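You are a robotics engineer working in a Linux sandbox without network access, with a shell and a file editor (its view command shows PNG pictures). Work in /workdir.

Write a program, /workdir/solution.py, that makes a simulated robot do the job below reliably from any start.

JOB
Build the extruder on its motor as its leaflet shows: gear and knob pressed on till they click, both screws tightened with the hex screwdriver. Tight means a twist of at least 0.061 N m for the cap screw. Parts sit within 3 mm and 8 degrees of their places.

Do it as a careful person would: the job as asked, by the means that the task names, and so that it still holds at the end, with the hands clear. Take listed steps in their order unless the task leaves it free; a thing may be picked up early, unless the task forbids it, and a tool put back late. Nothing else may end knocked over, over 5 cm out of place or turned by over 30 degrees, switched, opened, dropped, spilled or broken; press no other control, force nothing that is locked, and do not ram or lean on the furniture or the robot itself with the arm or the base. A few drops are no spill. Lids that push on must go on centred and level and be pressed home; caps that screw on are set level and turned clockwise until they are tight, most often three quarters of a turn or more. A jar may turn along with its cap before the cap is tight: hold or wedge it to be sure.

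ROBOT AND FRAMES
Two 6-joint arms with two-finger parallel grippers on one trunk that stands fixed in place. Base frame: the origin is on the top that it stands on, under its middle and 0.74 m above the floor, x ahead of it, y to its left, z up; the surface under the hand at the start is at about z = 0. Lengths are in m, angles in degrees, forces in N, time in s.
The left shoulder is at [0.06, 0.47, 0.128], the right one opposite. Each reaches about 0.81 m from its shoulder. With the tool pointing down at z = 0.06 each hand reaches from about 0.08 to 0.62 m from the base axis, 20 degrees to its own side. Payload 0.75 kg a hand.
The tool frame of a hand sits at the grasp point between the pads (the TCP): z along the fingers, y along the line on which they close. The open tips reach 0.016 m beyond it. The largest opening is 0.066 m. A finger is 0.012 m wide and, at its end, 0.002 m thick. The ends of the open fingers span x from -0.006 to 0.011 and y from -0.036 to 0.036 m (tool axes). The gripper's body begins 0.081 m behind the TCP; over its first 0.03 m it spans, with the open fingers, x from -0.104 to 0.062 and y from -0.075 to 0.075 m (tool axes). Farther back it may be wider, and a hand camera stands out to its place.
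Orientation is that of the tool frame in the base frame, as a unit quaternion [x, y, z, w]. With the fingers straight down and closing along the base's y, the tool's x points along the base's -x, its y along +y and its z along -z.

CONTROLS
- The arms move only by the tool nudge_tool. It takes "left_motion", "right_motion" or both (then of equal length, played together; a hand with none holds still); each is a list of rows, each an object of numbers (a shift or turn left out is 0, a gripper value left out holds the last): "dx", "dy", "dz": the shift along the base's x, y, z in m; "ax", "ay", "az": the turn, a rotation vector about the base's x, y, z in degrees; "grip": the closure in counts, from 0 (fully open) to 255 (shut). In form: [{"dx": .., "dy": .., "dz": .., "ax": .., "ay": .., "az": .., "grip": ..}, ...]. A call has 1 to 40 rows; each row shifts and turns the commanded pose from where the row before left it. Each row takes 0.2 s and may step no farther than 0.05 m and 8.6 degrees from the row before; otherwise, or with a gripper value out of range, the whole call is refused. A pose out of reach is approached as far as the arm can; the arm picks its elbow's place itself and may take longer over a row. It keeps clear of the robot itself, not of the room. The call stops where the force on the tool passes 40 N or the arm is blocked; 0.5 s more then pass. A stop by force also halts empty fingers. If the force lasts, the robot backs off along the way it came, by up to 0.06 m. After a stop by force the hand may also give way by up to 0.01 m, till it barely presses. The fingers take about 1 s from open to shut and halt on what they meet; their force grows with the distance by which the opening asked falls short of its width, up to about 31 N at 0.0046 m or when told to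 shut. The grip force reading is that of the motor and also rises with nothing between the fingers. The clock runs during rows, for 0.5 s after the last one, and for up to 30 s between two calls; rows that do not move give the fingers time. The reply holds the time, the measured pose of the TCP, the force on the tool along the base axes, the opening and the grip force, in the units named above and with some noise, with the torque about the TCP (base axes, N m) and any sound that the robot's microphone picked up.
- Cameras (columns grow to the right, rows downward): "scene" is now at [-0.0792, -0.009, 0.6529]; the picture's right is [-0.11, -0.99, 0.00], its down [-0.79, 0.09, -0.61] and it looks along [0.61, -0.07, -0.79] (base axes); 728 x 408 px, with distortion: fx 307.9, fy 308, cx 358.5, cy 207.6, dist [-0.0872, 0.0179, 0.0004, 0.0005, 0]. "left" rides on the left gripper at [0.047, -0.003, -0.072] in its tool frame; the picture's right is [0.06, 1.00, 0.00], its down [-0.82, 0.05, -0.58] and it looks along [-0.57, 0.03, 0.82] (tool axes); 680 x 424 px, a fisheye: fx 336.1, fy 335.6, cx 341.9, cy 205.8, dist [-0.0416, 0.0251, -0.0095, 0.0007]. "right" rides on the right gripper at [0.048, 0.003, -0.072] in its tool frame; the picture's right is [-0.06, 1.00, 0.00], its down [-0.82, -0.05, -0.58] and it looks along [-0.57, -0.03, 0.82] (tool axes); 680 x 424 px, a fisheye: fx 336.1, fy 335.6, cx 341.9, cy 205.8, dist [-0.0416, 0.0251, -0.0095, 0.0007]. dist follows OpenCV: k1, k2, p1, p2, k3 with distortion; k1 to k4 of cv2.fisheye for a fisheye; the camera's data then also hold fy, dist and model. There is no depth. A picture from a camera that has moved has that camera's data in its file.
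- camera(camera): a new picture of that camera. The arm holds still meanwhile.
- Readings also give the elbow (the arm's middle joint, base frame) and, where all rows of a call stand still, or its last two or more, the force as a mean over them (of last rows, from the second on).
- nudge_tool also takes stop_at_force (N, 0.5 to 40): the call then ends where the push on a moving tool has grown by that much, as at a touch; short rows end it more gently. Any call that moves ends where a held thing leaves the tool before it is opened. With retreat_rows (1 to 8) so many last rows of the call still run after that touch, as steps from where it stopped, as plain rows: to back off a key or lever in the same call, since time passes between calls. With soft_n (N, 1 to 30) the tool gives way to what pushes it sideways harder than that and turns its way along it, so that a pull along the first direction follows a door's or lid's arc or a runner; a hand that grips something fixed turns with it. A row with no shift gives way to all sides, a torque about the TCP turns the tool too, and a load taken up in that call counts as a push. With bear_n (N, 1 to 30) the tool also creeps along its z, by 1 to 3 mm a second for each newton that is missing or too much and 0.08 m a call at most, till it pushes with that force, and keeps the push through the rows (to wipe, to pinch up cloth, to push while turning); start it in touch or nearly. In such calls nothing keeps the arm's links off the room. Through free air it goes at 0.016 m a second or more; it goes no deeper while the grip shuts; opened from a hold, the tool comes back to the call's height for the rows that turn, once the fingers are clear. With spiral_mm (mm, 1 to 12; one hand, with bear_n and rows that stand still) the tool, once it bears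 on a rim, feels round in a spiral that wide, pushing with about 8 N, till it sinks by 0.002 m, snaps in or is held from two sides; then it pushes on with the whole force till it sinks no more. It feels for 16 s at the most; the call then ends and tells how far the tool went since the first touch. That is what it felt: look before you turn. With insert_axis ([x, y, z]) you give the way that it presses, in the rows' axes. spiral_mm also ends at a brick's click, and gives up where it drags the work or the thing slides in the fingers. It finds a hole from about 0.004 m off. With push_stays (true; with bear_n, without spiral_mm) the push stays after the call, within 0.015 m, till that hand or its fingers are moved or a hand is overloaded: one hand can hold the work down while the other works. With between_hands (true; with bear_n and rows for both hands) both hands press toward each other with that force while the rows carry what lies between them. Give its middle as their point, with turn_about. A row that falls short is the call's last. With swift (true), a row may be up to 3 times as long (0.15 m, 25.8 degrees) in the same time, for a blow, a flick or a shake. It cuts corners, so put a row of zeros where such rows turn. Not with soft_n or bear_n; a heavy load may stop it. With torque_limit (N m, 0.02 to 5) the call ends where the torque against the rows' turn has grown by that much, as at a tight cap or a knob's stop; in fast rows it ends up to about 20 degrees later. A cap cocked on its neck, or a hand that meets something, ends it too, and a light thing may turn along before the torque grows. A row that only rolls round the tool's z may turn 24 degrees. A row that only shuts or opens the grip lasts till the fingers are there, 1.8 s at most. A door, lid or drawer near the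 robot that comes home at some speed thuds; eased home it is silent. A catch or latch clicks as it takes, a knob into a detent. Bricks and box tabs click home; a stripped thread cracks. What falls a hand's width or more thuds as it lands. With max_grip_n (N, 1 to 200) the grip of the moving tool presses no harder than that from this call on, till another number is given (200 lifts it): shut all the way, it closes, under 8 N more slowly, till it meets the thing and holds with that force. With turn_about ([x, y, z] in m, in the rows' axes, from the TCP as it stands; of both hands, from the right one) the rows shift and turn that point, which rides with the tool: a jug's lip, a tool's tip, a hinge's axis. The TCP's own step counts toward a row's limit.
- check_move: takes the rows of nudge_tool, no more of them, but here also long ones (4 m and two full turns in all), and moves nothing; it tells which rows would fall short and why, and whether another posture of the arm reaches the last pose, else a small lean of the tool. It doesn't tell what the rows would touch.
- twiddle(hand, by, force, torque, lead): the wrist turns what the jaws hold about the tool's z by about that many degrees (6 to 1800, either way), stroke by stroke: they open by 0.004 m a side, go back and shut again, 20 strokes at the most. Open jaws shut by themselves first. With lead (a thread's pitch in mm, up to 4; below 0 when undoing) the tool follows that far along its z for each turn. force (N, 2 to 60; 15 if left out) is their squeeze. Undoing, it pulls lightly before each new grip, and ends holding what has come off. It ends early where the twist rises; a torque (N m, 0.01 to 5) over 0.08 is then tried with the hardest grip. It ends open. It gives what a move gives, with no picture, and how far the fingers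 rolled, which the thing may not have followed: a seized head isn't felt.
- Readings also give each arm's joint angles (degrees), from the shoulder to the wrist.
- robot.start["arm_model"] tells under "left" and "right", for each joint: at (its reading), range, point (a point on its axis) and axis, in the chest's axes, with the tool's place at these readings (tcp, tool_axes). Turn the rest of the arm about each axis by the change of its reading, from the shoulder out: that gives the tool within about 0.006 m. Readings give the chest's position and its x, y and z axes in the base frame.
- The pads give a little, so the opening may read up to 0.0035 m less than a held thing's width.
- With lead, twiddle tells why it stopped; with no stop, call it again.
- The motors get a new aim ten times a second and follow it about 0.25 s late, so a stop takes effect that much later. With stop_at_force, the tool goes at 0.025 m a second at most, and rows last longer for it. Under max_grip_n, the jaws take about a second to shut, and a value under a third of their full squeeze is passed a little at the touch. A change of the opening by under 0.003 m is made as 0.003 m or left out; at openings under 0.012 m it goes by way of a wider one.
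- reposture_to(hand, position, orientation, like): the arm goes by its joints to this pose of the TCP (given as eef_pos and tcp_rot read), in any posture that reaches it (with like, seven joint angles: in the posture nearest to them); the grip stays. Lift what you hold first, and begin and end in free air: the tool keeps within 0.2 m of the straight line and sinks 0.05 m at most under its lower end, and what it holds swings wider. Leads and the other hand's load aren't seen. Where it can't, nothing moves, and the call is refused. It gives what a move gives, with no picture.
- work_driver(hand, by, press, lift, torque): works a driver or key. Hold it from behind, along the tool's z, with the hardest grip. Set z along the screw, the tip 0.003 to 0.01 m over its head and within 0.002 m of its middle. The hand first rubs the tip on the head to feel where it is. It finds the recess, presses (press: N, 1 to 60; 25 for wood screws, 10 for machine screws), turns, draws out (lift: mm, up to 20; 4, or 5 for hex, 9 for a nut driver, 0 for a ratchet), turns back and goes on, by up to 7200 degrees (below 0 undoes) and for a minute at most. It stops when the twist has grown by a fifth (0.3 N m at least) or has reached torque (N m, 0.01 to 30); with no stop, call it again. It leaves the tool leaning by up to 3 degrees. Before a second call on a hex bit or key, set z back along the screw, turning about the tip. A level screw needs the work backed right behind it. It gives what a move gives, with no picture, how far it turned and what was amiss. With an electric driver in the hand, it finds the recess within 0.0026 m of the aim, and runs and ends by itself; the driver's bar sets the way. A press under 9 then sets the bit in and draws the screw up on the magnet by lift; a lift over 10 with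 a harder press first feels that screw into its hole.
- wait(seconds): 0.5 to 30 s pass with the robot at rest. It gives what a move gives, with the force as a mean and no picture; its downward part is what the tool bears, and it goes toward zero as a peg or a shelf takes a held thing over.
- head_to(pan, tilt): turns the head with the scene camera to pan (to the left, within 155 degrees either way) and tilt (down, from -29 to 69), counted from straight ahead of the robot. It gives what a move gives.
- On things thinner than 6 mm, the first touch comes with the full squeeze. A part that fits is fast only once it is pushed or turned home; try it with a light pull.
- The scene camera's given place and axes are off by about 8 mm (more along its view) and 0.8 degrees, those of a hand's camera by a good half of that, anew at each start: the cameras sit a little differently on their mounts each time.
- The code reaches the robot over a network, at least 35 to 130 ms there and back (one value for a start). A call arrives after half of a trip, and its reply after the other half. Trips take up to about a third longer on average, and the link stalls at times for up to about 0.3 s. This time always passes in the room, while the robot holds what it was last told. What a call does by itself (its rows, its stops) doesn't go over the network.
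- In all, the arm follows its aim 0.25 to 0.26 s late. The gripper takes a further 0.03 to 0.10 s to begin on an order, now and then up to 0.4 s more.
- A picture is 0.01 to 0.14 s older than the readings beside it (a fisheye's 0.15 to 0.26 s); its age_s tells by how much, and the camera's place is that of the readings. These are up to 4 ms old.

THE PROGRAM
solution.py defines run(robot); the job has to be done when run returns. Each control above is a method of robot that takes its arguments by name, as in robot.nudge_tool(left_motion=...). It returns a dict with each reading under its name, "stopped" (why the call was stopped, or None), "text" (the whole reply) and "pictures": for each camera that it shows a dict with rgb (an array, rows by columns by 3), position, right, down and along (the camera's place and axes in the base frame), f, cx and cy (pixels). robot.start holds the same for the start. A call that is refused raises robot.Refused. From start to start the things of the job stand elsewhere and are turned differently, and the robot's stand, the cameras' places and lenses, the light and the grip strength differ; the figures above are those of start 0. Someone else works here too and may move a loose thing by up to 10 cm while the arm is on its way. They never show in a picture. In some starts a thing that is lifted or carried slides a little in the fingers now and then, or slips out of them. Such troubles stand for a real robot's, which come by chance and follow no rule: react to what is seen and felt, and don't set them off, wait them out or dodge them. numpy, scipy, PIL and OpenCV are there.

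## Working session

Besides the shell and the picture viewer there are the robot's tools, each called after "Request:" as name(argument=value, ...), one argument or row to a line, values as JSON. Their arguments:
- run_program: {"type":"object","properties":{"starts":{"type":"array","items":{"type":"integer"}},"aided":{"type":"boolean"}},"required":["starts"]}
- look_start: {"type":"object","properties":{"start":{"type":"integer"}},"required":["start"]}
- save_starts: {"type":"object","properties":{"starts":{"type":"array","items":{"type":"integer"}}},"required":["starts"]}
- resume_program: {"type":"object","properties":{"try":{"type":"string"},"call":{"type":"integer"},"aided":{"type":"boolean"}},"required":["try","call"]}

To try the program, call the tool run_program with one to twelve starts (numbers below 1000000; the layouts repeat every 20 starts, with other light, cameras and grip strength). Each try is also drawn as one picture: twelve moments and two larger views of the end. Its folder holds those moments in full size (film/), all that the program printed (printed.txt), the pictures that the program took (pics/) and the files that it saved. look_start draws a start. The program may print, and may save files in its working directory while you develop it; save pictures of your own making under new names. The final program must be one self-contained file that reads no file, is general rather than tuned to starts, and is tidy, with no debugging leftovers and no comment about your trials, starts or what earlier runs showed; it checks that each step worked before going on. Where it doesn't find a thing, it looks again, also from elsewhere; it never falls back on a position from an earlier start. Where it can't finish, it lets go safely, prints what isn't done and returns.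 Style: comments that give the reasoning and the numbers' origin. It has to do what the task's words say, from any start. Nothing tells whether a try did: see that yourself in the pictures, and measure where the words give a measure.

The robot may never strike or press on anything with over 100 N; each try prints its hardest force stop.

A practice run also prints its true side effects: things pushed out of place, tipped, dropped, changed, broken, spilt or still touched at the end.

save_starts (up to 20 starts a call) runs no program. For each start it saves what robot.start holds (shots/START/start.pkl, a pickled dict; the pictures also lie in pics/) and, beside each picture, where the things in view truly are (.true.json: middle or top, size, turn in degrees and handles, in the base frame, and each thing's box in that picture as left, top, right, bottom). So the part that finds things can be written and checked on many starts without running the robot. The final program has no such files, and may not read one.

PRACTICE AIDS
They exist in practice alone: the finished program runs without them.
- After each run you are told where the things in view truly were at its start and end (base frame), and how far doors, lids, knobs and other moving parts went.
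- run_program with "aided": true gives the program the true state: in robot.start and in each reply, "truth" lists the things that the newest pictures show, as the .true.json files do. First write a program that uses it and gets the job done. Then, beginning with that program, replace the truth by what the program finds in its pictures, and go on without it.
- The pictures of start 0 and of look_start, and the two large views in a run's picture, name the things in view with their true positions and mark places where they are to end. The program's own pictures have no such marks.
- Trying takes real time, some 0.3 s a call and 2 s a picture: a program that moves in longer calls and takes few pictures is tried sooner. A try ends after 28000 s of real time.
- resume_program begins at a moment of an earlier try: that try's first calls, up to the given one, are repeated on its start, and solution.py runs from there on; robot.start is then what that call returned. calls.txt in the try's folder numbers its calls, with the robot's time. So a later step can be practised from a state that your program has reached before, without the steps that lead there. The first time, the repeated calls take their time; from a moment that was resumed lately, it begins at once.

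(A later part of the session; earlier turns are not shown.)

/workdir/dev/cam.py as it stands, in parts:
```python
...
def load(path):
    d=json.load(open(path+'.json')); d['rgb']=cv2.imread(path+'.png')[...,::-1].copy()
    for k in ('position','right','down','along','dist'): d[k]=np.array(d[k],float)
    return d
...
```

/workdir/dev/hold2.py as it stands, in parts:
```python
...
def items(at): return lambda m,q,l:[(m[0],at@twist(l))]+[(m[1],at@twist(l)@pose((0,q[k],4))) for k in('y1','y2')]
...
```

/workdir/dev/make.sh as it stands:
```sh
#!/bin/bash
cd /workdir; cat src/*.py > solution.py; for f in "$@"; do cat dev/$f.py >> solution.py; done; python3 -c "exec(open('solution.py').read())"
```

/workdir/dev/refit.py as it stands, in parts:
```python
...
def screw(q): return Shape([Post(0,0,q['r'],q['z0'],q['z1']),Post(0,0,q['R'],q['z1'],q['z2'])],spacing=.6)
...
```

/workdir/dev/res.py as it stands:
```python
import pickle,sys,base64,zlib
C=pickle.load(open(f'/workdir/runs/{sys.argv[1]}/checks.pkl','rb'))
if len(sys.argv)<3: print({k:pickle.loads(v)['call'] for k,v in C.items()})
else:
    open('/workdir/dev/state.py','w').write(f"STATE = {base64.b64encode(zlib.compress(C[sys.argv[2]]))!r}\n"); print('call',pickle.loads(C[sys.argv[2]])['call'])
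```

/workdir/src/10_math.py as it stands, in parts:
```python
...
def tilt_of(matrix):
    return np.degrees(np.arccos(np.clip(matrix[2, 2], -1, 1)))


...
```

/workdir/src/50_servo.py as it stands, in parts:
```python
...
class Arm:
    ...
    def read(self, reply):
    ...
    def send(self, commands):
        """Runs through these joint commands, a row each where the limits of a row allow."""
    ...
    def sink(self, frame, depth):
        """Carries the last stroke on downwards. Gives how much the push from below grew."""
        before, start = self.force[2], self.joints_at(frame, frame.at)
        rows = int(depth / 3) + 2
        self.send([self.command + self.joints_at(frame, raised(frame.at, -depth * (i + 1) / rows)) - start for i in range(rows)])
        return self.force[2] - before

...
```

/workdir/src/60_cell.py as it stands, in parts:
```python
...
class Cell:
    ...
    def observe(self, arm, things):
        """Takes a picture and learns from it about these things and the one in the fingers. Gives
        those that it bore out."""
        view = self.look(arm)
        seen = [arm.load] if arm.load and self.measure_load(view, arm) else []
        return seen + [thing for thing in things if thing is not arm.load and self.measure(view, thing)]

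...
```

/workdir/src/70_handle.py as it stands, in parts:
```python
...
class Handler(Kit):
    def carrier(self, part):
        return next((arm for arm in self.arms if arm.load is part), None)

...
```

```bash
cd /workdir; cat src/65_kit* src/55_chart*
```

```text
# ---------------------------------------------------------------------------------------------
# The kit, and finding its things
# ---------------------------------------------------------------------------------------------

class Part(Thing):
    """A loose part. Its seat is a pose in its base's frame; it meets its pin or hole at the entry
    height over that, and is let go at the drop height. Seated, it can turn by the swing. A hold is
    the point between the pads, how far the fingertips reach past it, the yaw of the closing line
    and the part's width there. The rests are the turns by which it may lie tipped on the table."""

    def __init__(self, cell, name, shape, colour, least, period, base, seat, entry, holds, drop=0.0, proud=0.0, swing=0.0, rests=()):
        super().__init__(cell, name, shape, colour, least, period)
        self.base, self.seat, self.entry, self.holds, self.drop, self.proud = base, seat, entry, holds, drop, proud
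        self.play, self.rests = (0.4, 0.4, 0.15, 0.2, 0.2, swing), [(0, 0, 0), *rests]

    def turns(self):
        """The turns that leave it looking the same."""
        return [upright(0, 0, 0, yaw) for yaw in range(0, 360, self.period)]

    def goals(self):
        """The poses in its base's frame that it may end in. The spring may also go in rolled about its
        own axis; the driver goes back facing as it did."""
        rolls = (0, -8, -14) if self.shape is SPRING else (0,)
        turns = [np.eye(4)] if self.shape is DRIVER else self.turns()
        return [self.seat @ pose(rotation=turn((roll, 0, 0))) @ each for roll in rolls for each in turns]


class Kit(Cell):
    def __init__(self, robot):
        super().__init__(robot)
        self.motor = motor = Thing(self, 'motor', MOTOR, GREY, 0.5)
        self.holder = Thing(self, 'holder', HOLDER, GREY, 0.4)
        side = [(0, 90, 0)]
        self.driver = Part(self, 'driver', DRIVER, YELLOW, 0.33, 60, self.holder, pose((0, 0, 3.3)), 39.8, [], drop=1, rests=[(87, 0, 0)])
        self.body = body = Part(self, 'body', BODY, RED, 0.45, 360, motor, pose((0, 0, PLATE)), SHAFT - PLATE,
                                [((-23.3, 0, 14), 8, 0, 58.8), ((-23.3, -17, 15), 6, 90, 12.3)], swing=1.2)
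        self.bush = Part(self, 'bush', BUSH, YELLOW, 0.4, ROUND, motor, pose((HOLE, -HOLE, FLOOR)), PIN - FLOOR, [((0, 0, 11), 6, 0, 11.2)], rests=side)
        self.lever = lever = Part(self, 'lever', LEVER, BLUE, 0.42, 360, motor, upright(HOLE, -HOLE, FLOOR, 0.5), 16.1,
                                  [((0, 0, 10), 2.6, 90, 18.2), ((0, 42, 8), 4, 90, 11.9)], swing=2.5)
        self.spring = Part(self, 'spring', SPRING, YELLOW, 0.28, 180, body, pose((4.8, 21.3, 11.1)), 11.7, [((0, 0, 0), 2, 0, 11.0)], drop=2.5, swing=2.0)
        self.gear = Part(self, 'gear', GEAR, YELLOW, 0.28, ROUND, motor, pose((0, 0, FLOOR + 1.4)), SHAFT - FLOOR - 1.4, [((0, 0, 11), 3.5, 0, 18.2)], drop=2, proud=2.5, rests=side)
        self.bearing = Part(self, 'bearing', BEARING, GREY, 0.48, ROUND, lever, pose((-23.5, 2.6, 6.3)), 9.1, [((0, 0, 5), 2.3, 0, 22.4)], drop=3.7)
        self.cover = Part(self, 'cover', COVER, WHITE, 0.5, 360, motor, pose((0, 0, WALL)), SHAFT - WALL,
                          [((16.9, 9, 10.5), 4, 0, 29.5), ((16.9, 14, 10.5), 4, 90, 5.9)], swing=1.2)
        self.screws = [Part(self, 'screw', SCREW, BLACK, 0.3, ROUND, motor, pose((-HOLE, y, PLATE)), LID - PLATE,
                            [((0, 0, 33), 4.5, 0, 7.7)], drop=3, rests=[(0, 93, 0)]) for y in (-HOLE, HOLE)]
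        self.knob = Part(self, 'knob', KNOB, GREEN, 0.3, ROUND, motor, pose((0, 0, LID + 0.5)), SHAFT - LID - 0.5, [((0, 0, 10), 3, 0, 27.0)], drop=2, proud=3.4, rests=side)
        self.inspected = []      # spots, each with the part found there or None

    def marks(self):
        """What shows best where the assembly is."""
        return [self.motor] + [part for part in (self.cover, self.body, self.lever) if part.seated]

    # The fixed things

    def find_fixture(self, thing):
        """Tries the dark blobs in the head's picture till one has the thing's edges. The right one
        scores about 0.8, the others and the wrong way round under 0.6."""
        view, leads = self.scene, []
        for spot in Chart(view, self.known()).spots(thing):
            for yaw in range(0, 360, 90):
                thing.lay(spot, 10, yaw, 22)
                fit = self.search(view, thing)
                # The driver's yellow handle stands at one end of its holder.
                handle = view.silhouette(DRIVER, fit.at) > 0
                extra = likeness(view.tint()[handle], YELLOW).mean() if thing is self.holder and handle.any() else 0.0
                leads.append((fit.score + 0.2 * extra, fit.at))
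            if max(lead[0] for lead in leads) > 0.7:
                break
        merit, at = max(leads, key=lambda lead: lead[0], default=(0, None))
        note('fixture', thing.name, np.sort([lead[0] for lead in leads])[::-1][:6], len(leads))
        if merit < 0.58:
            raise Setback(f'the {thing.name} is not in sight')
        at = self.eye.at @ at
        thing.lay(moved(at, thing.shape.middle)[:2], 12, yaw_of(at), 3)
        thing.known = True

    def survey(self):
        """Finds motor and holder, and lets each hand measure itself against the motor."""
        for thing in self.things:
            thing.forget()
        self.look_down()
        self.find_fixture(self.motor)
        self.find_fixture(self.holder)
        self.driver.put(self.holder, self.driver.seat, (0.5, 0.5, 0.3, 1.5, 1.5, 15))
        for screw, y in zip(self.screws, SOCKETS):
            screw.put(self.holder, pose((0, y, 4)), (0.3, 0.3, 0.2, 1, 1, 0))
        for thing in (self.driver, *self.screws):
            thing.known = True
        self.map_obstacles()
        for arm in self.arms[::-1]:
            self.calibrate(arm)
        for thing in (self.motor, self.holder):
            fit = self.search(self.scene, thing)
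            if fit.score > 0.3:
                self.world.learn(thing, self.eye, fit, 0.02)
        note('eye', twist_of(self.eye.local), 'motor', twist_of(self.motor.at), 'holder', twist_of(self.holder.at))

    def calibrate(self, arm):
        """Looks at the motor from several sides, which shows how the joints and the camera's mount err."""
        seen, marks = 0, np.zeros(2)
        for distance, yaw, lean in ((155, 0, 0), (125, -90, 0), (125, 90, 0), (115, 0, 35)):
            if not self.viewpoint(moved(self.motor.at, (0, 0, 45)), distance, yaw, lean, [arm]):
                continue
            view = arm.picture()
            at = inverse(arm.camera.at) @ arm.tips.at
            starts = [pose(depth * unit(at[:3, 3])) @ at for depth in (0, -4, 4, -8, 8)]
            fit = view.find(finger_edges(arm.width), starts, np.linalg.inv(self.world.doubt(arm.tips, arm.camera) + 0.04 * np.eye(6)), 40)
            note('   fingers', fit.score)
            if fit.score > 0.75:
                self.world.learn(arm.tips, arm.camera, fit)
            arm.mask_fingers(view)
            if self.measure(view, self.motor):
                seen, at = seen + 1, inverse(arm.camera.at) @ self.motor.at
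                ends = [view.find(MOTOR_MARKS, [at @ upright(0, 0, 0, yaw)], 25 * np.eye(6), 0).score for yaw in (0, 180)]
                note('   ends', ends)
                if ends[1] > ends[0] + 0.15:
                    self.motor.turn_by(upright(0, 0, 0, 180))
        if seen < 2:
            raise Setback(f'the {arm.hand} hand could not make out the motor')

    # The loose parts

    def overviews(self):
        """Pictures to seek a part in: the head's, then the hands' from behind the motor and the holder,
        which hide some of the table from the head, and from all over the work area."""
        for _ in range(2):
            self.look_down()
            self.map_obstacles()
            yield self.scene
        hidden = [(*(1.2 * moved(thing.at, thing.shape.middle)[:2]), 0) for thing in (self.motor, self.holder)]
        for point in hidden + [(x, y, 0) for y in (0, -160, 160, -320, 320) for x in (170, 300, 430)]:
            arm = self.viewpoint(point, 150, lean=-10)
            if arm:
                yield self.look(arm)

    def confirm(self, part):
        """Whether the part is where it is thought to be, from one of several sides."""
        around = [self.holder] if part.parent is self.holder else self.marks() if part.parent else []
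        for yaw in (0, 80, -80):
            arm = self.viewpoint(moved(part.at, part.shape.middle), 70 + part.shape.radius, yaw, lean=10)
            if arm and part in self.observe(arm, [thing for thing in around if thing is not part] + [part]):
                return True
        return False

    def find(self, part):
        if not (part.known and part.parent and self.confirm(part)):
            last_spot = part.known and moved(part.at, part.shape.middle)[:2]
            part.forget()
            part.known = last_spot is not False and self.inspect(part, last_spot)
            if not part.known:
                self.locate(part)

    def locate(self, part):
        """Visits the likely spots till the part is found at one."""
        visited = []
        for view in self.overviews():
            def order(spot):
                found = [what for where, what in self.inspected if length(where - spot) < 12]
                return 1 if not found else 0 if found[-1] is part else 2
            for spot in sorted(Chart(view, self.known()).spots(part), key=order)[:5]:
                if sum(length(spot - other) < 20 for other in visited) < 1 + (view is not self.scene):
                    visited.append(spot)
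                    if self.inspect(part, spot):
                        part.known = True
                        self.map_obstacles()
                        return
        raise Unfinished(f'the {part.name} is nowhere to be seen')

    def inspect(self, part, spot):
        """Takes a close look at a spot. What lies there is the part if it fits, and no other loose part
        of its colour fills the blob better."""
        arm = self.viewpoint((*spot, 5), 85, lean=-10)
        if not arm:
            return False
        view = self.look(arm)
        spots = sorted(Chart(view, self.known()).spots(part), key=lambda other: length(other - spot))
        if not spots or length(spots[0] - spot) > 110:
            return False
        like, leads = likeness(view.tint(), part.colour) * view.free, []
        rivals = [other for other in self.things if other.colour is part.colour and not other.known and other.shape is not part.shape]
        for tipped in (False, True):
            for each in [part] + rivals:
                for rest in each.rests[1:] if tipped else each.rests[:1]:
                    each.lay(spots[0], 2 + each.shape.radius / 10, rest=rest)
                    fit = self.search(view, each, self.paint(view, each))
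                    # Blur spreads a colour by up to two pixels either way.
                    taken, blob = view.silhouette(each.shape, fit.at), like > 0
                    core, rim, around = (grow(taken, np.ones((size, size), np.uint8)) > 0 for grow, size in ((cv2.erode, 3), (cv2.dilate, 5), (cv2.dilate, 17)))
                    filled = np.sum(blob & core) / max(1, np.sum(core & (view.free > 0) | blob & around & ~rim))
                    note('   lead', each.name, rest, fit.score, filled)
                    if fit.score >= each.least and (filled > 0.62 or each.colour is GREY):
                        leads.append((filled + 0.3 * fit.score, each, rest, fit))
            if leads and max(lead[0] for lead in leads) > 0.95 or leads and part.colour is not YELLOW:
                break
        _, found, rest, fit = max(leads, key=lambda lead: lead[0], default=(0, None, None, None))
        self.inspected.append((spots[0], found))
        if found is not part:
            return False
        at = view.camera.at @ fit.at
        part.lay(moved(at, part.shape.middle)[:2], 5, yaw_of(at @ pose(rotation=turn(rest).T)), 4, rest)
        return self.learn(view, part, self.search(view, part, self.paint(view, part)))


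# ---------------------------------------------------------------------------------------------
# The table from above: where things of a colour may lie, and what stands in the way
# ---------------------------------------------------------------------------------------------

CELL = 2.0
CELLS = np.stack(np.meshgrid(np.arange(0, 780, CELL), np.arange(-640, 640, CELL), [4.0], indexing='ij'), -1)[:, :, 0]
LEVELS = np.arange(20, 281, 20)      # obstacles are stacked up from slabs that end at these heights


def disc(diameter):
    return cv2.getStructuringElement(cv2.MORPH_ELLIPSE, (int(diameter / CELL) | 1,) * 2)


def areas(mask):
    """For each cell, the area of the blob that it belongs to."""
    _, labels, stats, _ = cv2.connectedComponentsWithStats(np.uint8(mask))
    return stats[labels, cv2.CC_STAT_AREA] * CELL ** 2 * (labels > 0)


class Chart:
    """A picture laid flat on the table, with the things that are already known left out."""

    def __init__(self, view, known):
        into = inverse(view.camera.at)
        pixels, covered = np.float32(view.project(moved(into, CELLS))), np.zeros_like(view.free)
        for thing in known:
            covered |= view.silhouette(thing.shape, into @ thing.at)
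        covered = cv2.dilate(cv2.remap(covered, pixels, None, cv2.INTER_NEAREST), disc(10)) > 0
        shown = view.shows(pixels) & ~covered
        self.tint = cv2.remap(view.tint(), pixels, None, cv2.INTER_LINEAR) * shown[..., None]
        # Yellow tape runs along the table. What is between its colour and the table's is plain.
        tape = cv2.morphologyEx(np.uint8(likeness(self.tint, YELLOW) > -0.5), cv2.MORPH_OPEN, np.ones((int(50 / CELL), 1), np.uint8))
        unexplained = self.tint
        if tape.any():
            paint, near = np.median(self.tint[tape > 0], axis=0), cv2.dilate(tape, np.ones((41, 7), np.uint8))
            unexplained = self.tint - paint * (np.clip(self.tint @ paint / (paint @ paint), 0, 1.5) * near)[..., None]
        colourful, bright = length(unexplained[..., :2]) > 0.17, unexplained[..., 2]
        self.tint = self.tint * (colourful | (bright > 0.08) | (bright < -0.22))[..., None]
        # Shadows are up to a third darker than the table.
        self.filled = ndimage.binary_fill_holes(cv2.morphologyEx(np.uint8(colourful | (bright > 0.13) | (bright < -0.42)), cv2.MORPH_CLOSE, disc(10)))
        self.filled = cv2.morphologyEx(np.uint8(self.filled & ~covered), cv2.MORPH_OPEN, disc(7))
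        self.bulk = areas(cv2.morphologyEx(self.filled, cv2.MORPH_OPEN, disc(26)))

    def spots(self, thing):
        """The places that have a blob of the thing's colour and size, the likeliest first.
        A loose part lies by itself, and not on anything as big as a leaflet."""
        like = (likeness(self.tint, thing.colour) + 1) / 2
        around = like
        if thing.shape.radius < 60:
            like = like * (self.bulk < 30000)
            around = np.maximum(like, 0.5 * np.float32(self.filled))
        inner, outer = (int(side / CELL) | 1 for side in (1.2 * thing.shape.radius, 2.8 * thing.shape.radius + 6))
        ring = (cv2.blur(around, (outer, outer)) * outer ** 2 - cv2.blur(around, (inner, inner)) * inner ** 2) / (outer ** 2 - inner ** 2)
        # Far to the sides lie the next kits and the parked hands, so blobs there come last.
        response, spots = (cv2.blur(like, (inner, inner)) - 2 * ring) / (1 + (length(CELLS - (250, 0, 0)) / 460) ** 6), []
        while response.max() > 0.05 and len(spots) < 10:
            near = length(CELLS - CELLS[np.unravel_index(response.argmax(), response.shape)]) / (thing.shape.radius + 6)
            spots.append(np.average(CELLS[near < 1], axis=0, weights=like[near < 1])[:2])
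            response[near < 1.4] = 0
        return spots

    def distances(self):
        """For each level, how far each cell is from anything that high. No small part is over 20 mm
        high, nothing of the next kit over 60 mm, and the leaflets lean back by 1 in 2."""
        behind = np.zeros(self.bulk.shape)
        for row in range(1, len(behind)):
            behind[row] = (behind[row - 1] + CELL) * (self.bulk[row] > 30000) if row * CELL < 300 else \
                np.where((self.bulk[row] > 30000) | (behind[row - 1] > 20), behind[row - 1] + CELL, 0)
        heights = np.maximum(np.maximum(20 * self.filled, 60 * ((self.bulk > 0) & (self.bulk < 30000))), 2 * behind)
        spans = lambda mask: CELL * cv2.distanceTransform(np.uint8(mask), cv2.DIST_L2, 5)
        return np.stack([spans(heights <= level - 20) - spans(heights > level - 20) for level in LEVELS], -1)
```

```bash
cd /workdir; python3 - <<'E'
import pickle,numpy as np
np.set_printoptions(precision=3,suppress=True,linewidth=200)
for run in ('020_start6','020_start0'):
    L,S=pickle.load(open(f'runs/{run}/log.pkl','rb'))
    for i,(n,kw,r) in enumerate(L):
        if n=='work_driver':
            print(run,i+1,kw)
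            h=kw['hand']
            print(' before',L[i-1][2][h+'_eef_pos'],L[i-1][2][h+'_tcp_rot'],L[i-1][2][h+'_wrist_force'],L[i-1][2][h+'_moment'],L[i-1][2]['time'])
            print(' ',{k:v for k,v in r.items() if k!='text' and (k.startswith(h) or not k.startswith(('left','right','chest','head')))})
            print('  ',[l for l in r['text'].split('\n') if not l.startswith(('left','right','chest','head'))])
E
ls runs/020_start6 runs/020_start6/film; python3 dev/res.py 020_start6
```

```text
020_start6 608 {'hand': 'right', 'by': 3600, 'press': 10, 'lift': 5, 'torque': 0.1}
 before [0.273, -0.0104, 0.1875] [-0.545, 0.838, -0.014, -0.024] [5.0, 9.9, 2.2] [-0.18, 0.06, -0.02] 927.0
  {'stopped': 'the bit has slid off the head', 'time': 948.7, 'right_eef_pos': [0.2647, -0.0307, 0.1652], 'right_tcp_rot': [-0.519, 0.819, 0.14, 0.203], 'right_wrist_force': [-1.1, -1.9, -2.4], 'right_moment': [0.14, -0.04, -0.01], 'right_width': 0.0232, 'right_finger_force': 32.3, 'right_joint angles': [64.5, 7.8, 0.0, 97.0, 1.6, 46.7, -1.1], 'right_elbow': [0.1029, -0.3801, 0.417], 'turned': 0.0}
   ['time: 948.7', 'turned: 0.0', 'stopped: the bit has slid off the head']
020_start6 619 {'hand': 'right', 'by': 3600, 'press': 10, 'lift': 5, 'torque': 0.1}
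 before [0.272, -0.0117, 0.1867] [-0.542, 0.84, 0.016, 0.033] [4.8, 8.9, 2.2] [-0.14, 0.04, -0.02] 964.4
  {'stopped': 'the bit has slid off the head', 'time': 977.0, 'right_eef_pos': [0.2665, -0.0278, 0.1661], 'right_tcp_rot': [-0.513, 0.819, 0.145, 0.212], 'right_wrist_force': [-1.2, -1.6, -3.7], 'right_moment': [0.16, -0.06, 0.02], 'right_width': 0.0232, 'right_finger_force': 32.9, 'right_joint angles': [64.6, 7.7, 0.0, 97.3, 1.3, 45.4, -0.2], 'right_elbow': [0.103, -0.38, 0.4171], 'turned': 0.0}
   ['time: 977.0', 'turned: 0.0', 'stopped: the bit has slid off the head']
020_start6 633 {'hand': 'right', 'by': 3600, 'press': 10, 'lift': 5, 'torque': 0.1}
 before [0.2721, -0.012, 0.1844] [-0.545, 0.836, 0.033, 0.06] [1.4, 1.6, 1.5] [-0.19, 0.06, 0.0] 997.7
  {'stopped': 'the bit has slid off the head', 'time': 1018.5, 'right_eef_pos': [0.2644, -0.0315, 0.1564], 'right_tcp_rot': [-0.498, 0.784, 0.208, 0.306], 'right_wrist_force': [0.2, 0.3, -4.2], 'right_moment': [0.16, -0.09, -0.04], 'right_width': 0.0232, 'right_finger_force': 32.9, 'right_joint angles': [64.3, 2.6, 0.0, 111.7, 4.3, 22.4, -4.0], 'right_elbow': [0.092, -0.404, 0.4249], 'turned': 0.0}
   ['time: 1018.5', 'turned: 0.0', 'stopped: the bit has slid off the head']
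020_start6 646 {'hand': 'right', 'by': 3600, 'press': 10, 'lift': 5, 'torque': 0.1}
 before [0.2718, -0.0147, 0.1847] [-0.535, 0.834, 0.068, 0.12] [0.3, 0.4, 1.3] [-0.19, 0.11, -0.03] 1038.5
  {'stopped': 'the bit has slid off the head', 'time': 1050.2, 'right_eef_pos': [0.266, -0.0296, 0.1585], 'right_tcp_rot': [-0.487, 0.786, 0.213, 0.316], 'right_wrist_force': [1.0, 0.3, -3.0], 'right_moment': [0.19, -0.07, -0.02], 'right_width': 0.0232, 'right_finger_force': 33.0, 'right_joint angles': [64.5, 2.5, 0.0, 112.1, 2.7, 20.6, -1.3], 'right_elbow': [0.0909, -0.4041, 0.4248], 'turned': 0.0}
   ['time: 1050.2', 'turned: 0.0', 'stopped: the bit has slid off the head']
020_start6 661 {'hand': 'right', 'by': 3600, 'press': 10, 'lift': 5, 'torque': 0.1}
 before [0.2715, -0.0133, 0.1825] [-0.534, 0.826, 0.094, 0.152] [1.0, 1.1, 1.1] [-0.17, -0.02, 0.0] 1072.8
  {'stopped': 'the bit has left its recess', 'time': 1096.5, 'right_eef_pos': [0.275, -0.0107, 0.1586], 'right_tcp_rot': [-0.314, 0.815, 0.253, 0.416], 'right_wrist_force': [1.2, 2.5, 0.3], 'right_moment': [-0.02, -0.01, -0.15], 'right_width': 0.0232, 'right_finger_force': 32.5, 'right_joint angles': [71.1, 5.5, 0.0, 116.1, -84.6, 15.9, 104.7], 'right_elbow': [0.0881, -0.387, 0.421], 'turned': 12.0}
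   ['time: 1096.5', 'turned: 12.0', 'stopped: the bit has left its recess']
020_start6 672 {'hand': 'right', 'by': 3600, 'press': 10, 'lift': 5, 'torque': 0.1}
 before [0.2713, -0.0138, 0.1821] [-0.528, 0.817, 0.118, 0.197] [1.1, 0.8, 1.3] [-0.18, 0.02, 0.0] 1112.0
  {'stopped': 'the bit has slid off the head', 'time': 1129.5, 'right_eef_pos': [0.2637, 0.0055, 0.1339], 'right_tcp_rot': [-0.245, 0.837, 0.221, 0.437], 'right_wrist_force': [2.2, 6.5, -1.5], 'right_moment': [0.08, 0.04, 0.13], 'right_width': 0.0232, 'right_finger_force': 33.1, 'right_joint angles': [77.5, 12.1, 0.0, 112.6, 93.2, -28.8, -63.5], 'right_elbow': [0.0861, -0.3521, 0.4089], 'turned': 9.0}
   ['time: 1129.5', 'turned: 9.0', 'stopped: the bit has slid off the head']
020_start0 647 {'hand': 'right', 'by': 3600, 'press': 10, 'lift': 5, 'torque': 0.1}
 before [0.2659, -0.0972, 0.1854] [-0.515, 0.857, -0.005, 0.01] [0.6, -0.6, 1.7] [-0.11, 0.0, 0.03] 968.5
  {'stopped': 'the bit has left its recess', 'time': 990.5, 'right_eef_pos': [0.2461, -0.098, 0.1624], 'right_tcp_rot': [-0.315, 0.92, 0.069, 0.222], 'right_wrist_force': [0.4, 3.2, 1.9], 'right_moment': [-0.06, -0.11, -0.01], 'right_width': 0.0235, 'right_finger_force': 31.3, 'right_joint angles': [70.4, -1.5, 0.0, 108.8, -19.0, 51.6, 41.7], 'right_elbow': [0.077, -0.421, 0.4301], 'turned': 17.0}
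   ['time: 990.5', 'turned: 17.0', 'stopped: the bit has left its recess']
020_start0 664 {'hand': 'right', 'by': 3600, 'press': 10, 'lift': 5, 'torque': 0.1}
 before [0.2662, -0.0963, 0.1861] [-0.511, 0.859, -0.031, -0.018] [-0.2, 1.5, 1.5] [-0.15, 0.01, 0.01] 1017.7
  {'stopped': 'the twist has grown', 'time': 1030.2, 'right_eef_pos': [0.2482, -0.102, 0.1613], 'right_tcp_rot': [-0.367, 0.902, 0.075, 0.213], 'right_wrist_force': [0.5, 4.4, 3.4], 'right_moment': [-0.1, -0.06, -0.06], 'right_width': 0.0235, 'right_finger_force': 31.4, 'right_joint angles': [68.4, -2.5, 0.0, 109.9, -14.9, 50.0, 31.4], 'right_elbow': [0.0769, -0.4272, 0.4301], 'turned': 3.0}
   ['time: 1030.2', 'turned: 3.0', 'stopped: the twist has grown']
020_start0 678 {'hand': 'right', 'by': 3600, 'press': 10, 'lift': 5, 'torque': 0.1}
 before [0.2664, -0.0957, 0.185] [-0.509, 0.858, -0.05, -0.051] [0.4, 1.0, 1.7] [-0.14, 0.0, 0.01] 1074.3
  {'stopped': 'the bit has slid off the head', 'time': 1096.9, 'right_eef_pos': [0.2526, -0.1164, 0.1682], 'right_tcp_rot': [-0.369, 0.9, 0.014, 0.232], 'right_wrist_force': [0.0, -1.1, -2.6], 'right_moment': [0.12, -0.09, 0.04], 'right_width': 0.0235, 'right_finger_force': 31.1, 'right_joint angles': [70.5, -2.7, 0.0, 109.0, -22.5, 56.1, 35.6], 'right_elbow': [0.075, -0.4269, 0.4299], 'turned': 3.0}
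   ['time: 1096.9', 'turned: 3.0', 'stopped: the bit has slid off the head']
020_start0 690 {'hand': 'right', 'by': 3600, 'press': 10, 'lift': 5, 'torque': 0.1}
 before [0.2667, -0.0953, 0.1841] [-0.51, 0.858, -0.041, -0.043] [0.6, 0.2, 0.9] [-0.14, 0.02, -0.01] 1112.9
  {'stopped': 'the bit has slid off the head', 'time': 1127.2, 'right_eef_pos': [0.2494, -0.1152, 0.1615], 'right_tcp_rot': [-0.313, 0.917, -0.012, 0.248], 'right_wrist_force': [0.3, -1.3, -3.1], 'right_moment': [0.09, -0.08, 0.07], 'right_width': 0.0231, 'right_finger_force': 30.9, 'right_joint angles': [73.6, -0.5, 0.0, 108.4, -28.3, 59.1, 47.8], 'right_elbow': [0.0759, -0.416, 0.4289], 'turned': 3.0}
   ['time: 1127.2', 'turned: 3.0', 'stopped: the bit has slid off the head']
020_start0 704 {'hand': 'right', 'by': 3600, 'press': 10, 'lift': 5, 'torque': 0.1}
 before [0.2665, -0.0943, 0.1835] [-0.505, 0.853, -0.078, -0.103] [0.9, 0.8, 1.4] [-0.13, 0.02, 0.01] 1176.8
  {'stopped': 'the bit has slid off the head', 'time': 1191.0, 'right_eef_pos': [0.2487, -0.1212, 0.1575], 'right_tcp_rot': [-0.308, 0.922, -0.026, 0.232], 'right_wrist_force': [-0.4, -1.1, -2.5], 'right_moment': [0.08, -0.06, 0.06], 'right_width': 0.0231, 'right_finger_force': 31.4, 'right_joint angles': [73.1, -0.1, 0.0, 108.0, -27.0, 61.1, 47.2], 'right_elbow': [0.077, -0.4128, 0.428], 'turned': 3.0}
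   ['time: 1191.0', 'turned: 3.0', 'stopped: the bit has slid off the head']
020_start0 715 {'hand': 'right', 'by': 3600, 'press': 10, 'lift': 5, 'torque': 0.1}
 before [0.2672, -0.0946, 0.1831] [-0.506, 0.853, -0.078, -0.103] [0.7, 1.5, 1.8] [-0.15, 0.03, 0.02] 1261.1
  {'stopped': 'the bit has slid off the head', 'time': 1284.1, 'right_eef_pos': [0.254, -0.1112, 0.1645], 'right_tcp_rot': [-0.247, 0.956, -0.115, 0.105], 'right_wrist_force': [-0.5, -3.0, -2.9], 'right_moment': [0.15, -0.02, 0.05], 'right_width': 0.0235, 'right_finger_force': 30.7, 'right_joint angles': [70.0, 12.4, 0.0, 87.9, -17.5, 84.2, 43.5], 'right_elbow': [0.102, -0.3552, 0.4081], 'turned': 18.0}
   ['time: 1284.1', 'turned: 18.0', 'stopped: the bit has slid off the head']
runs/020_start6:
calls.txt
checks.pkl
film
film.png
log.pkl
log.txt
pics
printed.txt
solution.py

runs/020_start6/film:
00_0s.png
01_48s.png
02_93s.png
03_165s.png
04_248s.png
05_387s.png
06_526s.png
07_616s.png
08_768s.png
09_1019s.png
10_1208s.png
11_1368s.png
{'0': 0, '1': 38, '2': 94, '3': 144, '4': 196, '5': 196, '6': 267, '7': 267, '8': 315, '9': 348, '10': 348, '11': 388, '12': 408, '13': 460, '14': 477, '15': 524, '16': 571, 'over0_0': 607, 'over0_1': 618, 'over0_2': 632, 'over0_3': 645, 'over0_4': 660, 'over0_5': 671}
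```

```bash
cd /workdir; python3 -c "
from PIL import Image
im=Image.open('runs/020_start6/film/09_1019s.png'); print(im.size)"; grep -n "STEP 16" -A70 runs/020_start6/log.txt | grep -v CHECKP | cut -c1-170 | head -80
```

```text
(640, 400)
449:[571 t845 p103] STEP 16 tighten a screw
450-[575 t851 p104]    see holder 0.68 449 m 0.00 [-0.99  1.31  0.68  0.23 -0.02  0.12] 0.0s
451-[575 t851 p104]    see driver 0.56 317 m 0.79 [-0.81 -0.42  0.44  1.12 -1.71  0.85] 0.3s
452-[575 t851 p104] WIELD 0.43 right
453-[579 t855 p105]    see holder 0.70 456 m 0.00 [-0.62  0.51  0.74  0.23  0.   -0.02] 0.0s
454-[579 t855 p105]    see driver 0.49 198 m 0.86 [-0.18  0.07  0.56 -0.25  0.28  0.14] 0.0s
455-[582 t860 p105]   settled 2 [-0.52 -0.23  1.03]
456-[584 t862 p106]    see holder 0.67 380 m 0.00 [-0.44  0.5   0.54  0.11 -0.05  0.03] 0.0s
457-[584 t862 p106]    see driver 0.54 240 m 0.87 [-0.39 -0.01  1.03 -0.08  0.16 -0.04] 0.1s
458-[589 t870 p107]    see driver 0.64 268 m 0.88 [-0.43 -0.15  0.89  0.18  0.05 -0.4 ] 0.1s
459-[590 t871 p107] took driver [-1.04  0.25 -0.09  0.16 -0.01 -0.22] width 23.20
460-[593 t874 p108]    see driver 0.54 319 m 0.00 [-0.66 -1.46  1.08 -0.81  0.09 -0.82] 0.3s
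461-[593 t874 p108]    see driver 0.54 319 m 0.00 [-0.64 -1.44  1.07 -0.81  0.09 -0.81] 1.9s
462-[593 t874 p108]    see driver 0.54 319 m 0.00 [-0.63 -1.43  1.07 -0.8   0.09 -0.81] 25.0s
463-[593 t874 p108]    see driver 0.54 319 m 0.00 [-0.64 -1.44  1.07 -0.81  0.09 -0.81] 2.0s
464-[593 t874 p108] held [  0.16   0.03 -14.55   0.57   0.48   0.65] 23.20
465-[596 t908 p109]    see driver 0.63 315 m 0.00 [ 0.64  2.39  1.2   1.29 -0.4   0.  ] 0.3s
466-[596 t908 p109]    see motor 0.81 428 m 0.00 [-0.31  0.32  0.1   0.08  0.08 -0.05] 0.0s
467-[596 t908 p109]    see cover 0.78 158 m 0.00 [ 0.02 -0.5   0.32  0.02 -0.09  1.2 ] 0.0s
468-[596 t908 p109]    see body 0.82 86 m 0.00 [-0.28 -0.21  0.02  0.02 -0.02  0.33] 0.0s
469-[596 t908 p109]    see lever 0.62 50 m 0.00 [-0.2   0.27 -0.04 -0.01 -0.02  0.81] 0.0s
470-[596 t908 p109]    see screw 0.89 43 m 0.00 [-0.05  0.08 -0.03 -0.02 -0.02 -0.  ] 0.0s
471-[599 t913 p109]   settled 2 [-0.28  0.43 -0.92]
472-[601 t914 p110]    see driver 0.60 316 m 0.00 [-0.23 -0.23  0.9  -0.09  0.05  0.02] 0.1s
473-[601 t914 p110]    see motor 0.80 414 m 0.00 [-0.3   0.03 -0.16  0.    0.02  0.01] 0.0s
474-[601 t914 p110]    see cover 0.85 109 m 0.00 [-0.11 -0.39  0.21  0.01 -0.09  0.21] 0.0s
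475-[601 t914 p110]    see body 0.80 69 m 0.00 [-0.12 -0.16 -0.    0.01 -0.01  0.01] 0.0s
476-[601 t914 p110]    see lever 0.49 48 m 0.00 [-0.02  0.11 -0.   -0.01 -0.01  0.44] 0.0s
477-[601 t914 p110]    see screw 0.85 47 m 0.00 [ 0.09  0.14 -0.01 -0.05  0.03 -0.  ] 0.0s
478-[607 t927 p110]   settled 6 [-0.27  0.13 -0.56]
479-[607 t927 p110] driver grip [ -0.33   0.1  -14.83   0.33  -0.8    0.62] stretch 579.38 [ 65.1   35.07  45.75   0.1  102.36  -0.96]
480-[607 t927 p110] on axis [[ 0.01  0.01 -1.  ]
481- [-0.53 -0.54 89.67]] 23.20
483-[608 t949 p110]   ! work_driver the bit has slid off the head | turned: 0.0 / stopped: the bit has slid off the head
484-[608 t949 p110] driven [10.6  22.47 -0.63] 31.85 0.00
485-[612 t954 p111]    see driver 0.47 331 m 0.00 [-4.28 -7.7   0.88 -5.55  3.05  0.15] 0.3s
486-[612 t954 p111]    see driver 0.58 333 m 0.00 [-4.74 -9.69  1.24 -6.88  3.41  0.3 ] 1.1s
487-[612 t954 p111] SLID driver [-1.13 -0.05 -0.89 -0.1   7.68 -0.3 ] 0.58
488-[612 t954 p111]    see motor 0.81 430 m 0.00 [-0.    0.15  0.02  0.04 -0.02 -0.03] 0.0s
489-[612 t954 p111]    see cover 0.78 165 m 0.00 [-0.06 -0.12  0.27 -0.   -0.08  0.01] 0.0s
490-[612 t954 p111]    see body 0.53 89 m 0.00 [-0.04 -0.05  0.02  0.   -0.02  0.19] 0.0s
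491-[612 t954 p111]    see lever 0.65 48 m 0.00 [-0.    0.03 -0.01  0.01 -0.01  0.31] 0.0s
492-[612 t954 p111]    see screw 0.97 27 m 0.00 [ 0.08 -0.04 -0.1   0.01  0.01  0.  ] 0.0s
493-[612 t954 p111] screw at [-23.39 -23.35  60.23] on axis [[-0.12  0.   -0.99]
494- [10.27 -0.31 88.48]] 23.20
495-[615 t961 p111]   settled 2 [-0.45  0.   -0.24]
496-[617 t962 p112]    see driver 0.56 333 m 0.00 [-0.22  0.03 -0.05  0.    0.12  0.08] 0.1s
497-[617 t962 p112]    see motor 0.78 398 m 0.00 [-0.27 -0.32 -0.27 -0.13 -0.02 -0.08] 0.0s
498-[617 t962 p112]    see cover 0.71 189 m 0.00 [-0.23 -0.4   0.33  0.05 -0.16  0.07] 0.0s
499-[617 t962 p112]    see body 0.71 102 m 0.00 [ 0.08 -0.12 -0.01 -0.   -0.01  0.14] 0.0s
500-[617 t962 p112]    see lever 0.64 50 m 0.00 [-0.04  0.12 -0.02  0.02 -0.   -0.01] 0.0s
501-[617 t962 p112]    see screw 0.80 52 m 0.00 [-0.06  0.09 -0.27 -0.02 -0.02 -0.  ] 0.0s
502-[618 t964 p112]   settled 1 [-0.51 -0.39  0.48]
503-[618 t964 p112] driver grip [ -1.46   0.06 -15.68   0.12   6.92   0.26] stretch 554.92 [65.37 27.33 59.07 -0.49 89.43 -0.31]
504-[618 t964 p112] on axis [[-0.12  0.   -0.99]
505- [10.32 -0.19 88.51]] 23.20
507-[619 t977 p112]   ! work_driver the bit has slid off the head | turned: 0.0 / stopped: the bit has slid off the head
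508-[619 t977 p112] driven [ 8.56 18.09 -3.22] 25.39 0.00
509-[623 t982 p113]    see driver 0.61 357 m 0.00 [-2.15 -4.11 -0.23 -3.13  1.6   0.05] 0.3s
510-[623 t982 p113]    see motor 0.75 357 m 0.00 [-0.04  0.04 -0.2  -0.04 -0.03 -0.04] 0.0s
511-[623 t982 p113]    see cover 0.75 219 m 0.00 [-0.16 -0.2   0.37  0.06 -0.11  0.  ] 0.0s
512-[623 t982 p113]    see body 0.74 101 m 0.00 [-0.23 -0.17  0.02  0.01 -0.01 -0.  ] 0.0s
513-[623 t982 p113]    see lever 0.57 50 m 0.00 [-0.04  0.01 -0.02  0.02 -0.    0.19] 0.0s
514-[623 t982 p113]    see screw 0.91 57 m 0.00 [ 0.02  0.05 -0.92 -0.   -0.   -0.  ] 0.0s
515-[623 t982 p113] screw at [-23.44 -23.31  59.78] on axis [[-0.18 -0.   -0.98]
516- [15.07  0.02 87.41]] 23.20
517-[627 t990 p113]   settled 3 [-0.44  0.63  0.88]
518-[629 t991 p114]    see driver 0.59 357 m 0.00 [-0.01  0.31 -0.79 -0.14  0.14  0.03] 0.1s
519-[629 t991 p114]    see motor 0.75 304 m 0.00 [ 0.17  0.09 -0.26 -0.01 -0.18 -0.09] 0.0s
```

View /workdir/runs/020_start6/film/09_1019s.png

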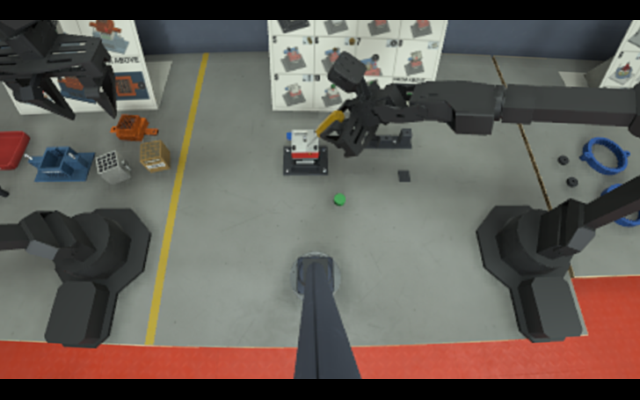

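```bash
cd /workdir; python3 dev/res.py 020_start6 over0_0; cat > dev/h1.py <<'E'
def HOOK(b):
    arm=b.carrier(b.driver); screw=b.screws[0]
    r=arm.read(b.robot.work_driver(hand=arm.hand, by=600, press=4, lift=5, torque=0.1))
    print(r['stopped'], r['turned'], r['time'], (b.driver.at-screw.at)[:3,3]-(0,0,35), tilt_of(b.driver.at), arm.joints)
E
dev/make.sh wrap state h1; python3 -c "
import pickle
s=pickle.load(open('shots/6/start.pkl','rb'))
print(s['arm_model']['right'])" | cut -c1-1500
```

```text
call 607
{'at': [62.8, 35.76, 0.0, 31.72, 0.08, 113.5, 62.48], 'range': [[-175.0, 175.0], [-104.0, 70.0], [0.0, 0.0], [2.0, 178.0], [-175.0, 175.0], [-105.0, 126.0], [-175.0, 175.0]], 'point': [[0.06, -0.47, -0.048], [0.06, -0.47, 0.0], [0.06, -0.47, 0.0], [0.1622, -0.2711, 0.2087], [0.2467, -0.1068, 0.2853], [0.2889, -0.0246, 0.3236], [0.288, -0.0262, 0.2189]], 'axis': [[0.0, 0.0, 1.0], [-0.8894, 0.4571, 0.0], [0.0, 0.0, 0.0], [-0.8894, 0.4571, 0.0], [0.4222, 0.8215, 0.3831], [-0.8896, 0.4567, 0.0012], [-0.0089, -0.0146, -0.9999]], 'slides': [False, False, False, False, False, False, False], 'tcp': [0.2872, -0.0276, 0.1239], 'tool_axes': [[-1.0, -0.0052, 0.0081], [-0.0053, 0.9999, -0.0145], [-0.0081, -0.0146, -0.9999]]}
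```

Request:
resume_program(
  try="020_start6",
  call=607,
)

```text
start 6: the program ran to its end; ended at 960 s after 1 calls; force stops 0; side effects: ex driver is still touched; picture: runs/021_start6/film.png
truly, at the start (base frame, m): extruder body middle [0.271, 0.151, 0.011], turned -93.0 degrees; pivot bush middle [0.21, -0.183, 0.008], turned -41.0 degrees; tension lever middle [0.137, 0.203, 0.007], turned 122.0 degrees; idler bearing middle [0.363, -0.08, 0.004], turned -64.0 degrees; extruder cover middle [0.468, 0.233, 0.007], turned 152.0 degrees; pressure spring middle [0.379, 0.034, 0.005], turned -168.0 degrees; cap screw middle [0.345, -0.15, 0.022], turned 90.0 degrees; cap screw middle [0.345, -0.184, 0.022], turned 90.0 degrees; drive gear middle [0.238, 0.009, 0.007], turned 7.0 degrees; feed knob middle [0.181, -0.059, 0.007], turned -99.0 degrees; hex screwdriver middle [0.343, -0.231, 0.076], turned -90.0 degrees; extruder leaflet middle [0.538, -0.104, 0.133], turned -92.0 degrees; spring rest middle [0.245, -0.22, 0.003], turned -90.0 degrees; spent cartridge middle [0.292, 0.385, 0.028], turned -78.0 degrees; new cartridge middle [0.261, 0.483, 0.028], turned -155.0 degrees; fan hood middle [0.39, 0.48, 0.02], turned -96.0 degrees
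truly, at the end (base frame, m): extruder body middle [0.289, 0.02, 0.071], turned -89.0 degrees; pivot bush middle [0.314, -0.004, 0.074], turned -144.0 degrees; tension lever middle [0.303, 0.024, 0.073], turned -89.0 degrees; idler bearing middle [0.29, -0.002, 0.076], turned 0.0 degrees; extruder cover middle [0.29, 0.019, 0.089], turned -90.0 degrees; pressure spring middle [0.294, 0.041, 0.071], turned -89.0 degrees; cap screw middle [0.266, -0.003, 0.077], turned -17.0 degrees; cap screw middle [0.266, 0.043, 0.077], turned -125.0 degrees; drive gear middle [0.29, 0.02, 0.074], turned -7.0 degrees; feed knob middle [0.181, -0.059, 0.007], turned -99.0 degrees; hex screwdriver middle [0.265, -0.013, 0.154], turned -173.0 degrees; spring rest middle [0.245, -0.22, 0.003], turned -90.0 degrees; extruder leaflet middle [0.538, -0.104, 0.133], turned -92.0 degrees; spent cartridge middle [0.292, 0.385, 0.028], turned -78.0 degrees; new cartridge middle [0.261, 0.483, 0.028], turned -155.0 degrees; fan hood middle [0.39, 0.48, 0.02], turned -96.0 degrees
the bit has slid off the head 0.0 960.4 [  7.71 -20.58 -12.63] 11.758519042714061 [ 69.05  36.35  47.85 -10.24 103.53 119.99]
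sim 960 s, 608 calls, 0 pictures, cpu 0 s
```

```bash
cd /workdir; ls runs/021_start6 runs/021_start6/film; cat runs/021_start6/calls.txt | tail -3
```

```text
runs/021_start6:
calls.txt
checks.pkl
film
film.png
log.pkl
log.txt
printed.txt
solution.py

runs/021_start6/film:
00_0s.png
01_43s.png
02_76s.png
03_118s.png
04_165s.png
05_229s.png
06_302s.png
07_416s.png
08_570s.png
09_704s.png
10_823s.png
11_960s.png
606 925.0 s nudge_tool
607 927.0 s nudge_tool
608 960.4 s work_driver
```

```bash
cd /workdir; cat > dev/h1.py <<'E'
def tr(b,name='cap screw'):
    return [(t['name'],t.get('middle'),t.get('turn')) for t in (b.robot.truth or []) if 'screw' in t['name']]
def HOOK(b):
    arm=b.carrier(b.driver); screw=b.screws[0]; driver=b.driver
    def st(tag,r=None):
        m=b.robot.log[-1][2][arm.hand+'_moment'] if b.robot.log else None
        print(tag,(driver.at-screw.at)[:3,3]-(0,0,35), f'{tilt_of(driver.at):.1f}', 'F',arm.force,'M',m,'roll',f'{arm.joints[5]:.1f} {arm.command[5]:.1f}')
    st('start')
    for i in range(9):
        arm.sink(driver,1.2); st('sink')
    for i in range(8):
        arm.send([arm.command+(0,0,0,0,0,7*(k+1)) for k in range(2)]); st('roll')
    b.observe(arm,[screw]); print(b.robot.truth and [t for t in b.robot.truth if 'screw' in t['name']])
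E
dev/make.sh wrap state h1
```

```text
(no output)
```

Request:
resume_program(
  try="020_start6",
  call=607,
  aided=true,
)

```text
start 6: the program ran to its end; ended at 945 s after 19 calls; force stops 0; side effects: ex driver is still touched; picture: runs/022_start6/film.png
truly, at the start (base frame, m): extruder body middle [0.271, 0.151, 0.011], turned -93.0 degrees; pivot bush middle [0.21, -0.183, 0.008], turned -41.0 degrees; tension lever middle [0.137, 0.203, 0.007], turned 122.0 degrees; idler bearing middle [0.363, -0.08, 0.004], turned -64.0 degrees; extruder cover middle [0.468, 0.233, 0.007], turned 152.0 degrees; pressure spring middle [0.379, 0.034, 0.005], turned -168.0 degrees; cap screw middle [0.345, -0.15, 0.022], turned 90.0 degrees; cap screw middle [0.345, -0.184, 0.022], turned 90.0 degrees; drive gear middle [0.238, 0.009, 0.007], turned 7.0 degrees; feed knob middle [0.181, -0.059, 0.007], turned -99.0 degrees; hex screwdriver middle [0.343, -0.231, 0.076], turned -90.0 degrees; extruder leaflet middle [0.538, -0.104, 0.133], turned -92.0 degrees; spring rest middle [0.245, -0.22, 0.003], turned -90.0 degrees; spent cartridge middle [0.292, 0.385, 0.028], turned -78.0 degrees; new cartridge middle [0.261, 0.483, 0.028], turned -155.0 degrees; fan hood middle [0.39, 0.48, 0.02], turned -96.0 degrees
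truly, at the end (base frame, m): extruder body middle [0.289, 0.02, 0.071], turned -89.0 degrees; tension lever middle [0.303, 0.024, 0.073], turned -89.0 degrees; extruder cover middle [0.29, 0.019, 0.089], turned -90.0 degrees; pressure spring middle [0.294, 0.041, 0.071], turned -89.0 degrees; cap screw middle [0.267, -0.004, 0.077], turned 57.0 degrees; cap screw middle [0.266, 0.043, 0.077], turned -125.0 degrees; feed knob middle [0.181, -0.059, 0.007], turned -99.0 degrees; hex screwdriver middle [0.265, -0.003, 0.167], turned -167.0 degrees; spring rest middle [0.245, -0.22, 0.003], turned -90.0 degrees; spent cartridge middle [0.292, 0.385, 0.028], turned -78.0 degrees; extruder leaflet middle [0.538, -0.104, 0.133], turned -92.0 degrees; new cartridge middle [0.261, 0.483, 0.028], turned -155.0 degrees; fan hood middle [0.39, 0.48, 0.02], turned -96.0 degrees; filter tub middle [0.28, 0.64, 0.033], turned -90.0 degrees
start [-0.41  0.13  4.44] 0.2 F [5.  9.9 2.2] M None roll -1.0 -0.8
sink [-0.51  0.24  2.84] 0.2 F [ 5.7 11.3  2.3] M [-0.2, 0.0, 0.01] roll -0.9 -0.8
sink [-0.61  0.6   1.95] 0.3 F [ 5.5 11.2  2.5] M [-0.18, 0.01, 0.01] roll -1.0 -0.8
sink [-0.71  0.7   1.25] 0.3 F [ 5.8 10.7  2.1] M [-0.16, 0.07, 0.0] roll -0.9 -0.8
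sink [-0.81  0.41  0.45] 0.3 F [ 5.9 10.6  2.7] M [-0.17, 0.05, 0.0] roll -0.9 -0.8
sink [-0.67  0.82 -0.24] 0.4 F [ 4.4 10.3  2. ] M [-0.17, 0.05, 0.01] roll -0.9 -0.8
sink [-1.07  0.24 -1.85] 0.4 F [ 5.2 11.   3.8] M [-0.11, 0.0, 0.0] roll -0.9 -0.8
sink [-0.97  0.34 -2.04] 0.4 F [ 5.  10.2  2.7] M [-0.14, 0.05, 0.02] roll -0.9 -0.8
sink [-0.82  0.49 -2.22] 0.5 F [ 6.1 10.7  4.2] M [-0.13, 0.02, 0.0] roll -0.9 -0.8
sink [-0.36  0.85 -2.6 ] 0.7 F [4.1 8.3 3.4] M [-0.18, 0.02, -0.01] roll -1.0 -0.8
roll [-0.29  0.55 -2.53] 0.6 F [3.9 8.1 1.1] M [-0.06, 0.04, 0.02] roll 13.2 13.2
roll [-0.46  0.35 -2.44] 0.4 F [1.9 3.9 0.4] M [0.08, -0.14, -0.02] roll 27.1 27.2
roll [-0.42  0.08 -2.34] 0.3 F [2.5 4.6 0.6] M [0.08, -0.12, 0.04] roll 41.1 41.2
roll [-0.3   0.08 -2.22] 0.3 F [4.5 8.6 2.4] M [-0.06, 0.04, -0.02] roll 55.1 55.2
roll [-0.5  -0.37 -1.82] 0.2 F [ 0.4  0.3 -2.7] M [0.19, -0.16, -0.02] roll 69.2 69.2
roll [-1.55 -0.18 -1.63] 0.4 F [ 0.9  1.6 -1.3] M [0.05, 0.04, 0.02] roll 83.0 83.2
roll [-2.5  -0.23 -1.73] 0.6 F [4.4 8.4 3.4] M [-0.09, 0.06, 0.0] roll 97.2 97.2
roll [-2.76 -0.08 -1.61] 0.7 F [-0.2  0.  -2.1] M [0.12, 0.0, 0.01] roll 110.8 111.2
[{'name': 'cap screw', 'centre': [0.267, -0.004, 0.077], 'size': [0.008, 0.008, 0.035], 'yaw': 57.0, 'tilt': 0, 'foot_top_z': [0.06, 0.095]}, {'name': 'cap screw', 'centre': [0.266, 0.043, 0.077], 'size': [0.008, 0.008, 0.035], 'yaw': -125.0, 'tilt': 0, 'foot_top_z': [0.06, 0.095]}, {'name': 'hex screwdriver', 'centre': [0.265, -0.003, 0.167], 'size': [0.028, 0.024, 0.143], 'yaw': -167.0, 'tilt': 1, 'foot_top_z': [0.095, 0.239]}]
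sim 945 s, 626 calls, 1 pictures, cpu 0 s
```

```bash
cd /workdir; cat dev/show.py; ls runs/020_start6/pics | sed -n '215,232p'; ls runs/022_start6/pics
```

```text
from lib import *
SH=dict(motor=MOTOR,body=BODY,bush=BUSH,lever=LEVER,spring=SPRING,gear=GEAR,bearing=BEARING,cover=COVER,screw=SCREW,knob=KNOB,driver=DRIVER,holder=HOLDER)
def shots(run):
    log,S=pickle.load(open(f'/workdir/runs/{run}/log.pkl','rb')); return runpics(run),S
def view_of(P,s):
    v=View(loadpic(P[s['pic']-1])); v.free=np.unpackbits(s['free'])[:v.free.size].reshape(v.free.shape); return v
if __name__=='__main__':
    P,S=shots(sys.argv[1]); ims=[]
    for a in sys.argv[2:]:
        n,name,k=(a.split(':')+['',''])[:3]; k=int(k or 2); ss=[s for s in S if s['pic']==int(n)]
        if not ss: ims.append(label(draw(View(loadpic(P[int(n)-1])),[],k=k,size=360//k,centre=(340,170)),a)); continue
        last={s['name']:s for s in ss}; v=view_of(P,ss[0]); m=[s for s in last.values() if s['name']==name] or ss[-1:]
        c=v.project(moved(m[0]['fit'],SH[m[0]['name']].middle))
        ims.append(label(draw(v,[(SH[s['name']],s['fit']) for s in m+[s for s in last.values() if s is not m[0]]],k=k,size=360//k,centre=np.clip(c,0,v.size)),f"{n} {m[0]['name']} {m[0]['score']:.2f}"))
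    grid(ims,min(len(ims),3))
628_right.json
628_right.png
634_right.json
634_right.png
639_right.json
639_right.png
643_right.json
643_right.png
647_right.json
647_right.png
652_right.json
652_right.png
663_right.json
663_right.png
669_right.json
669_right.png
675_right.json
675_right.png
683_right.json
683_right.png
```

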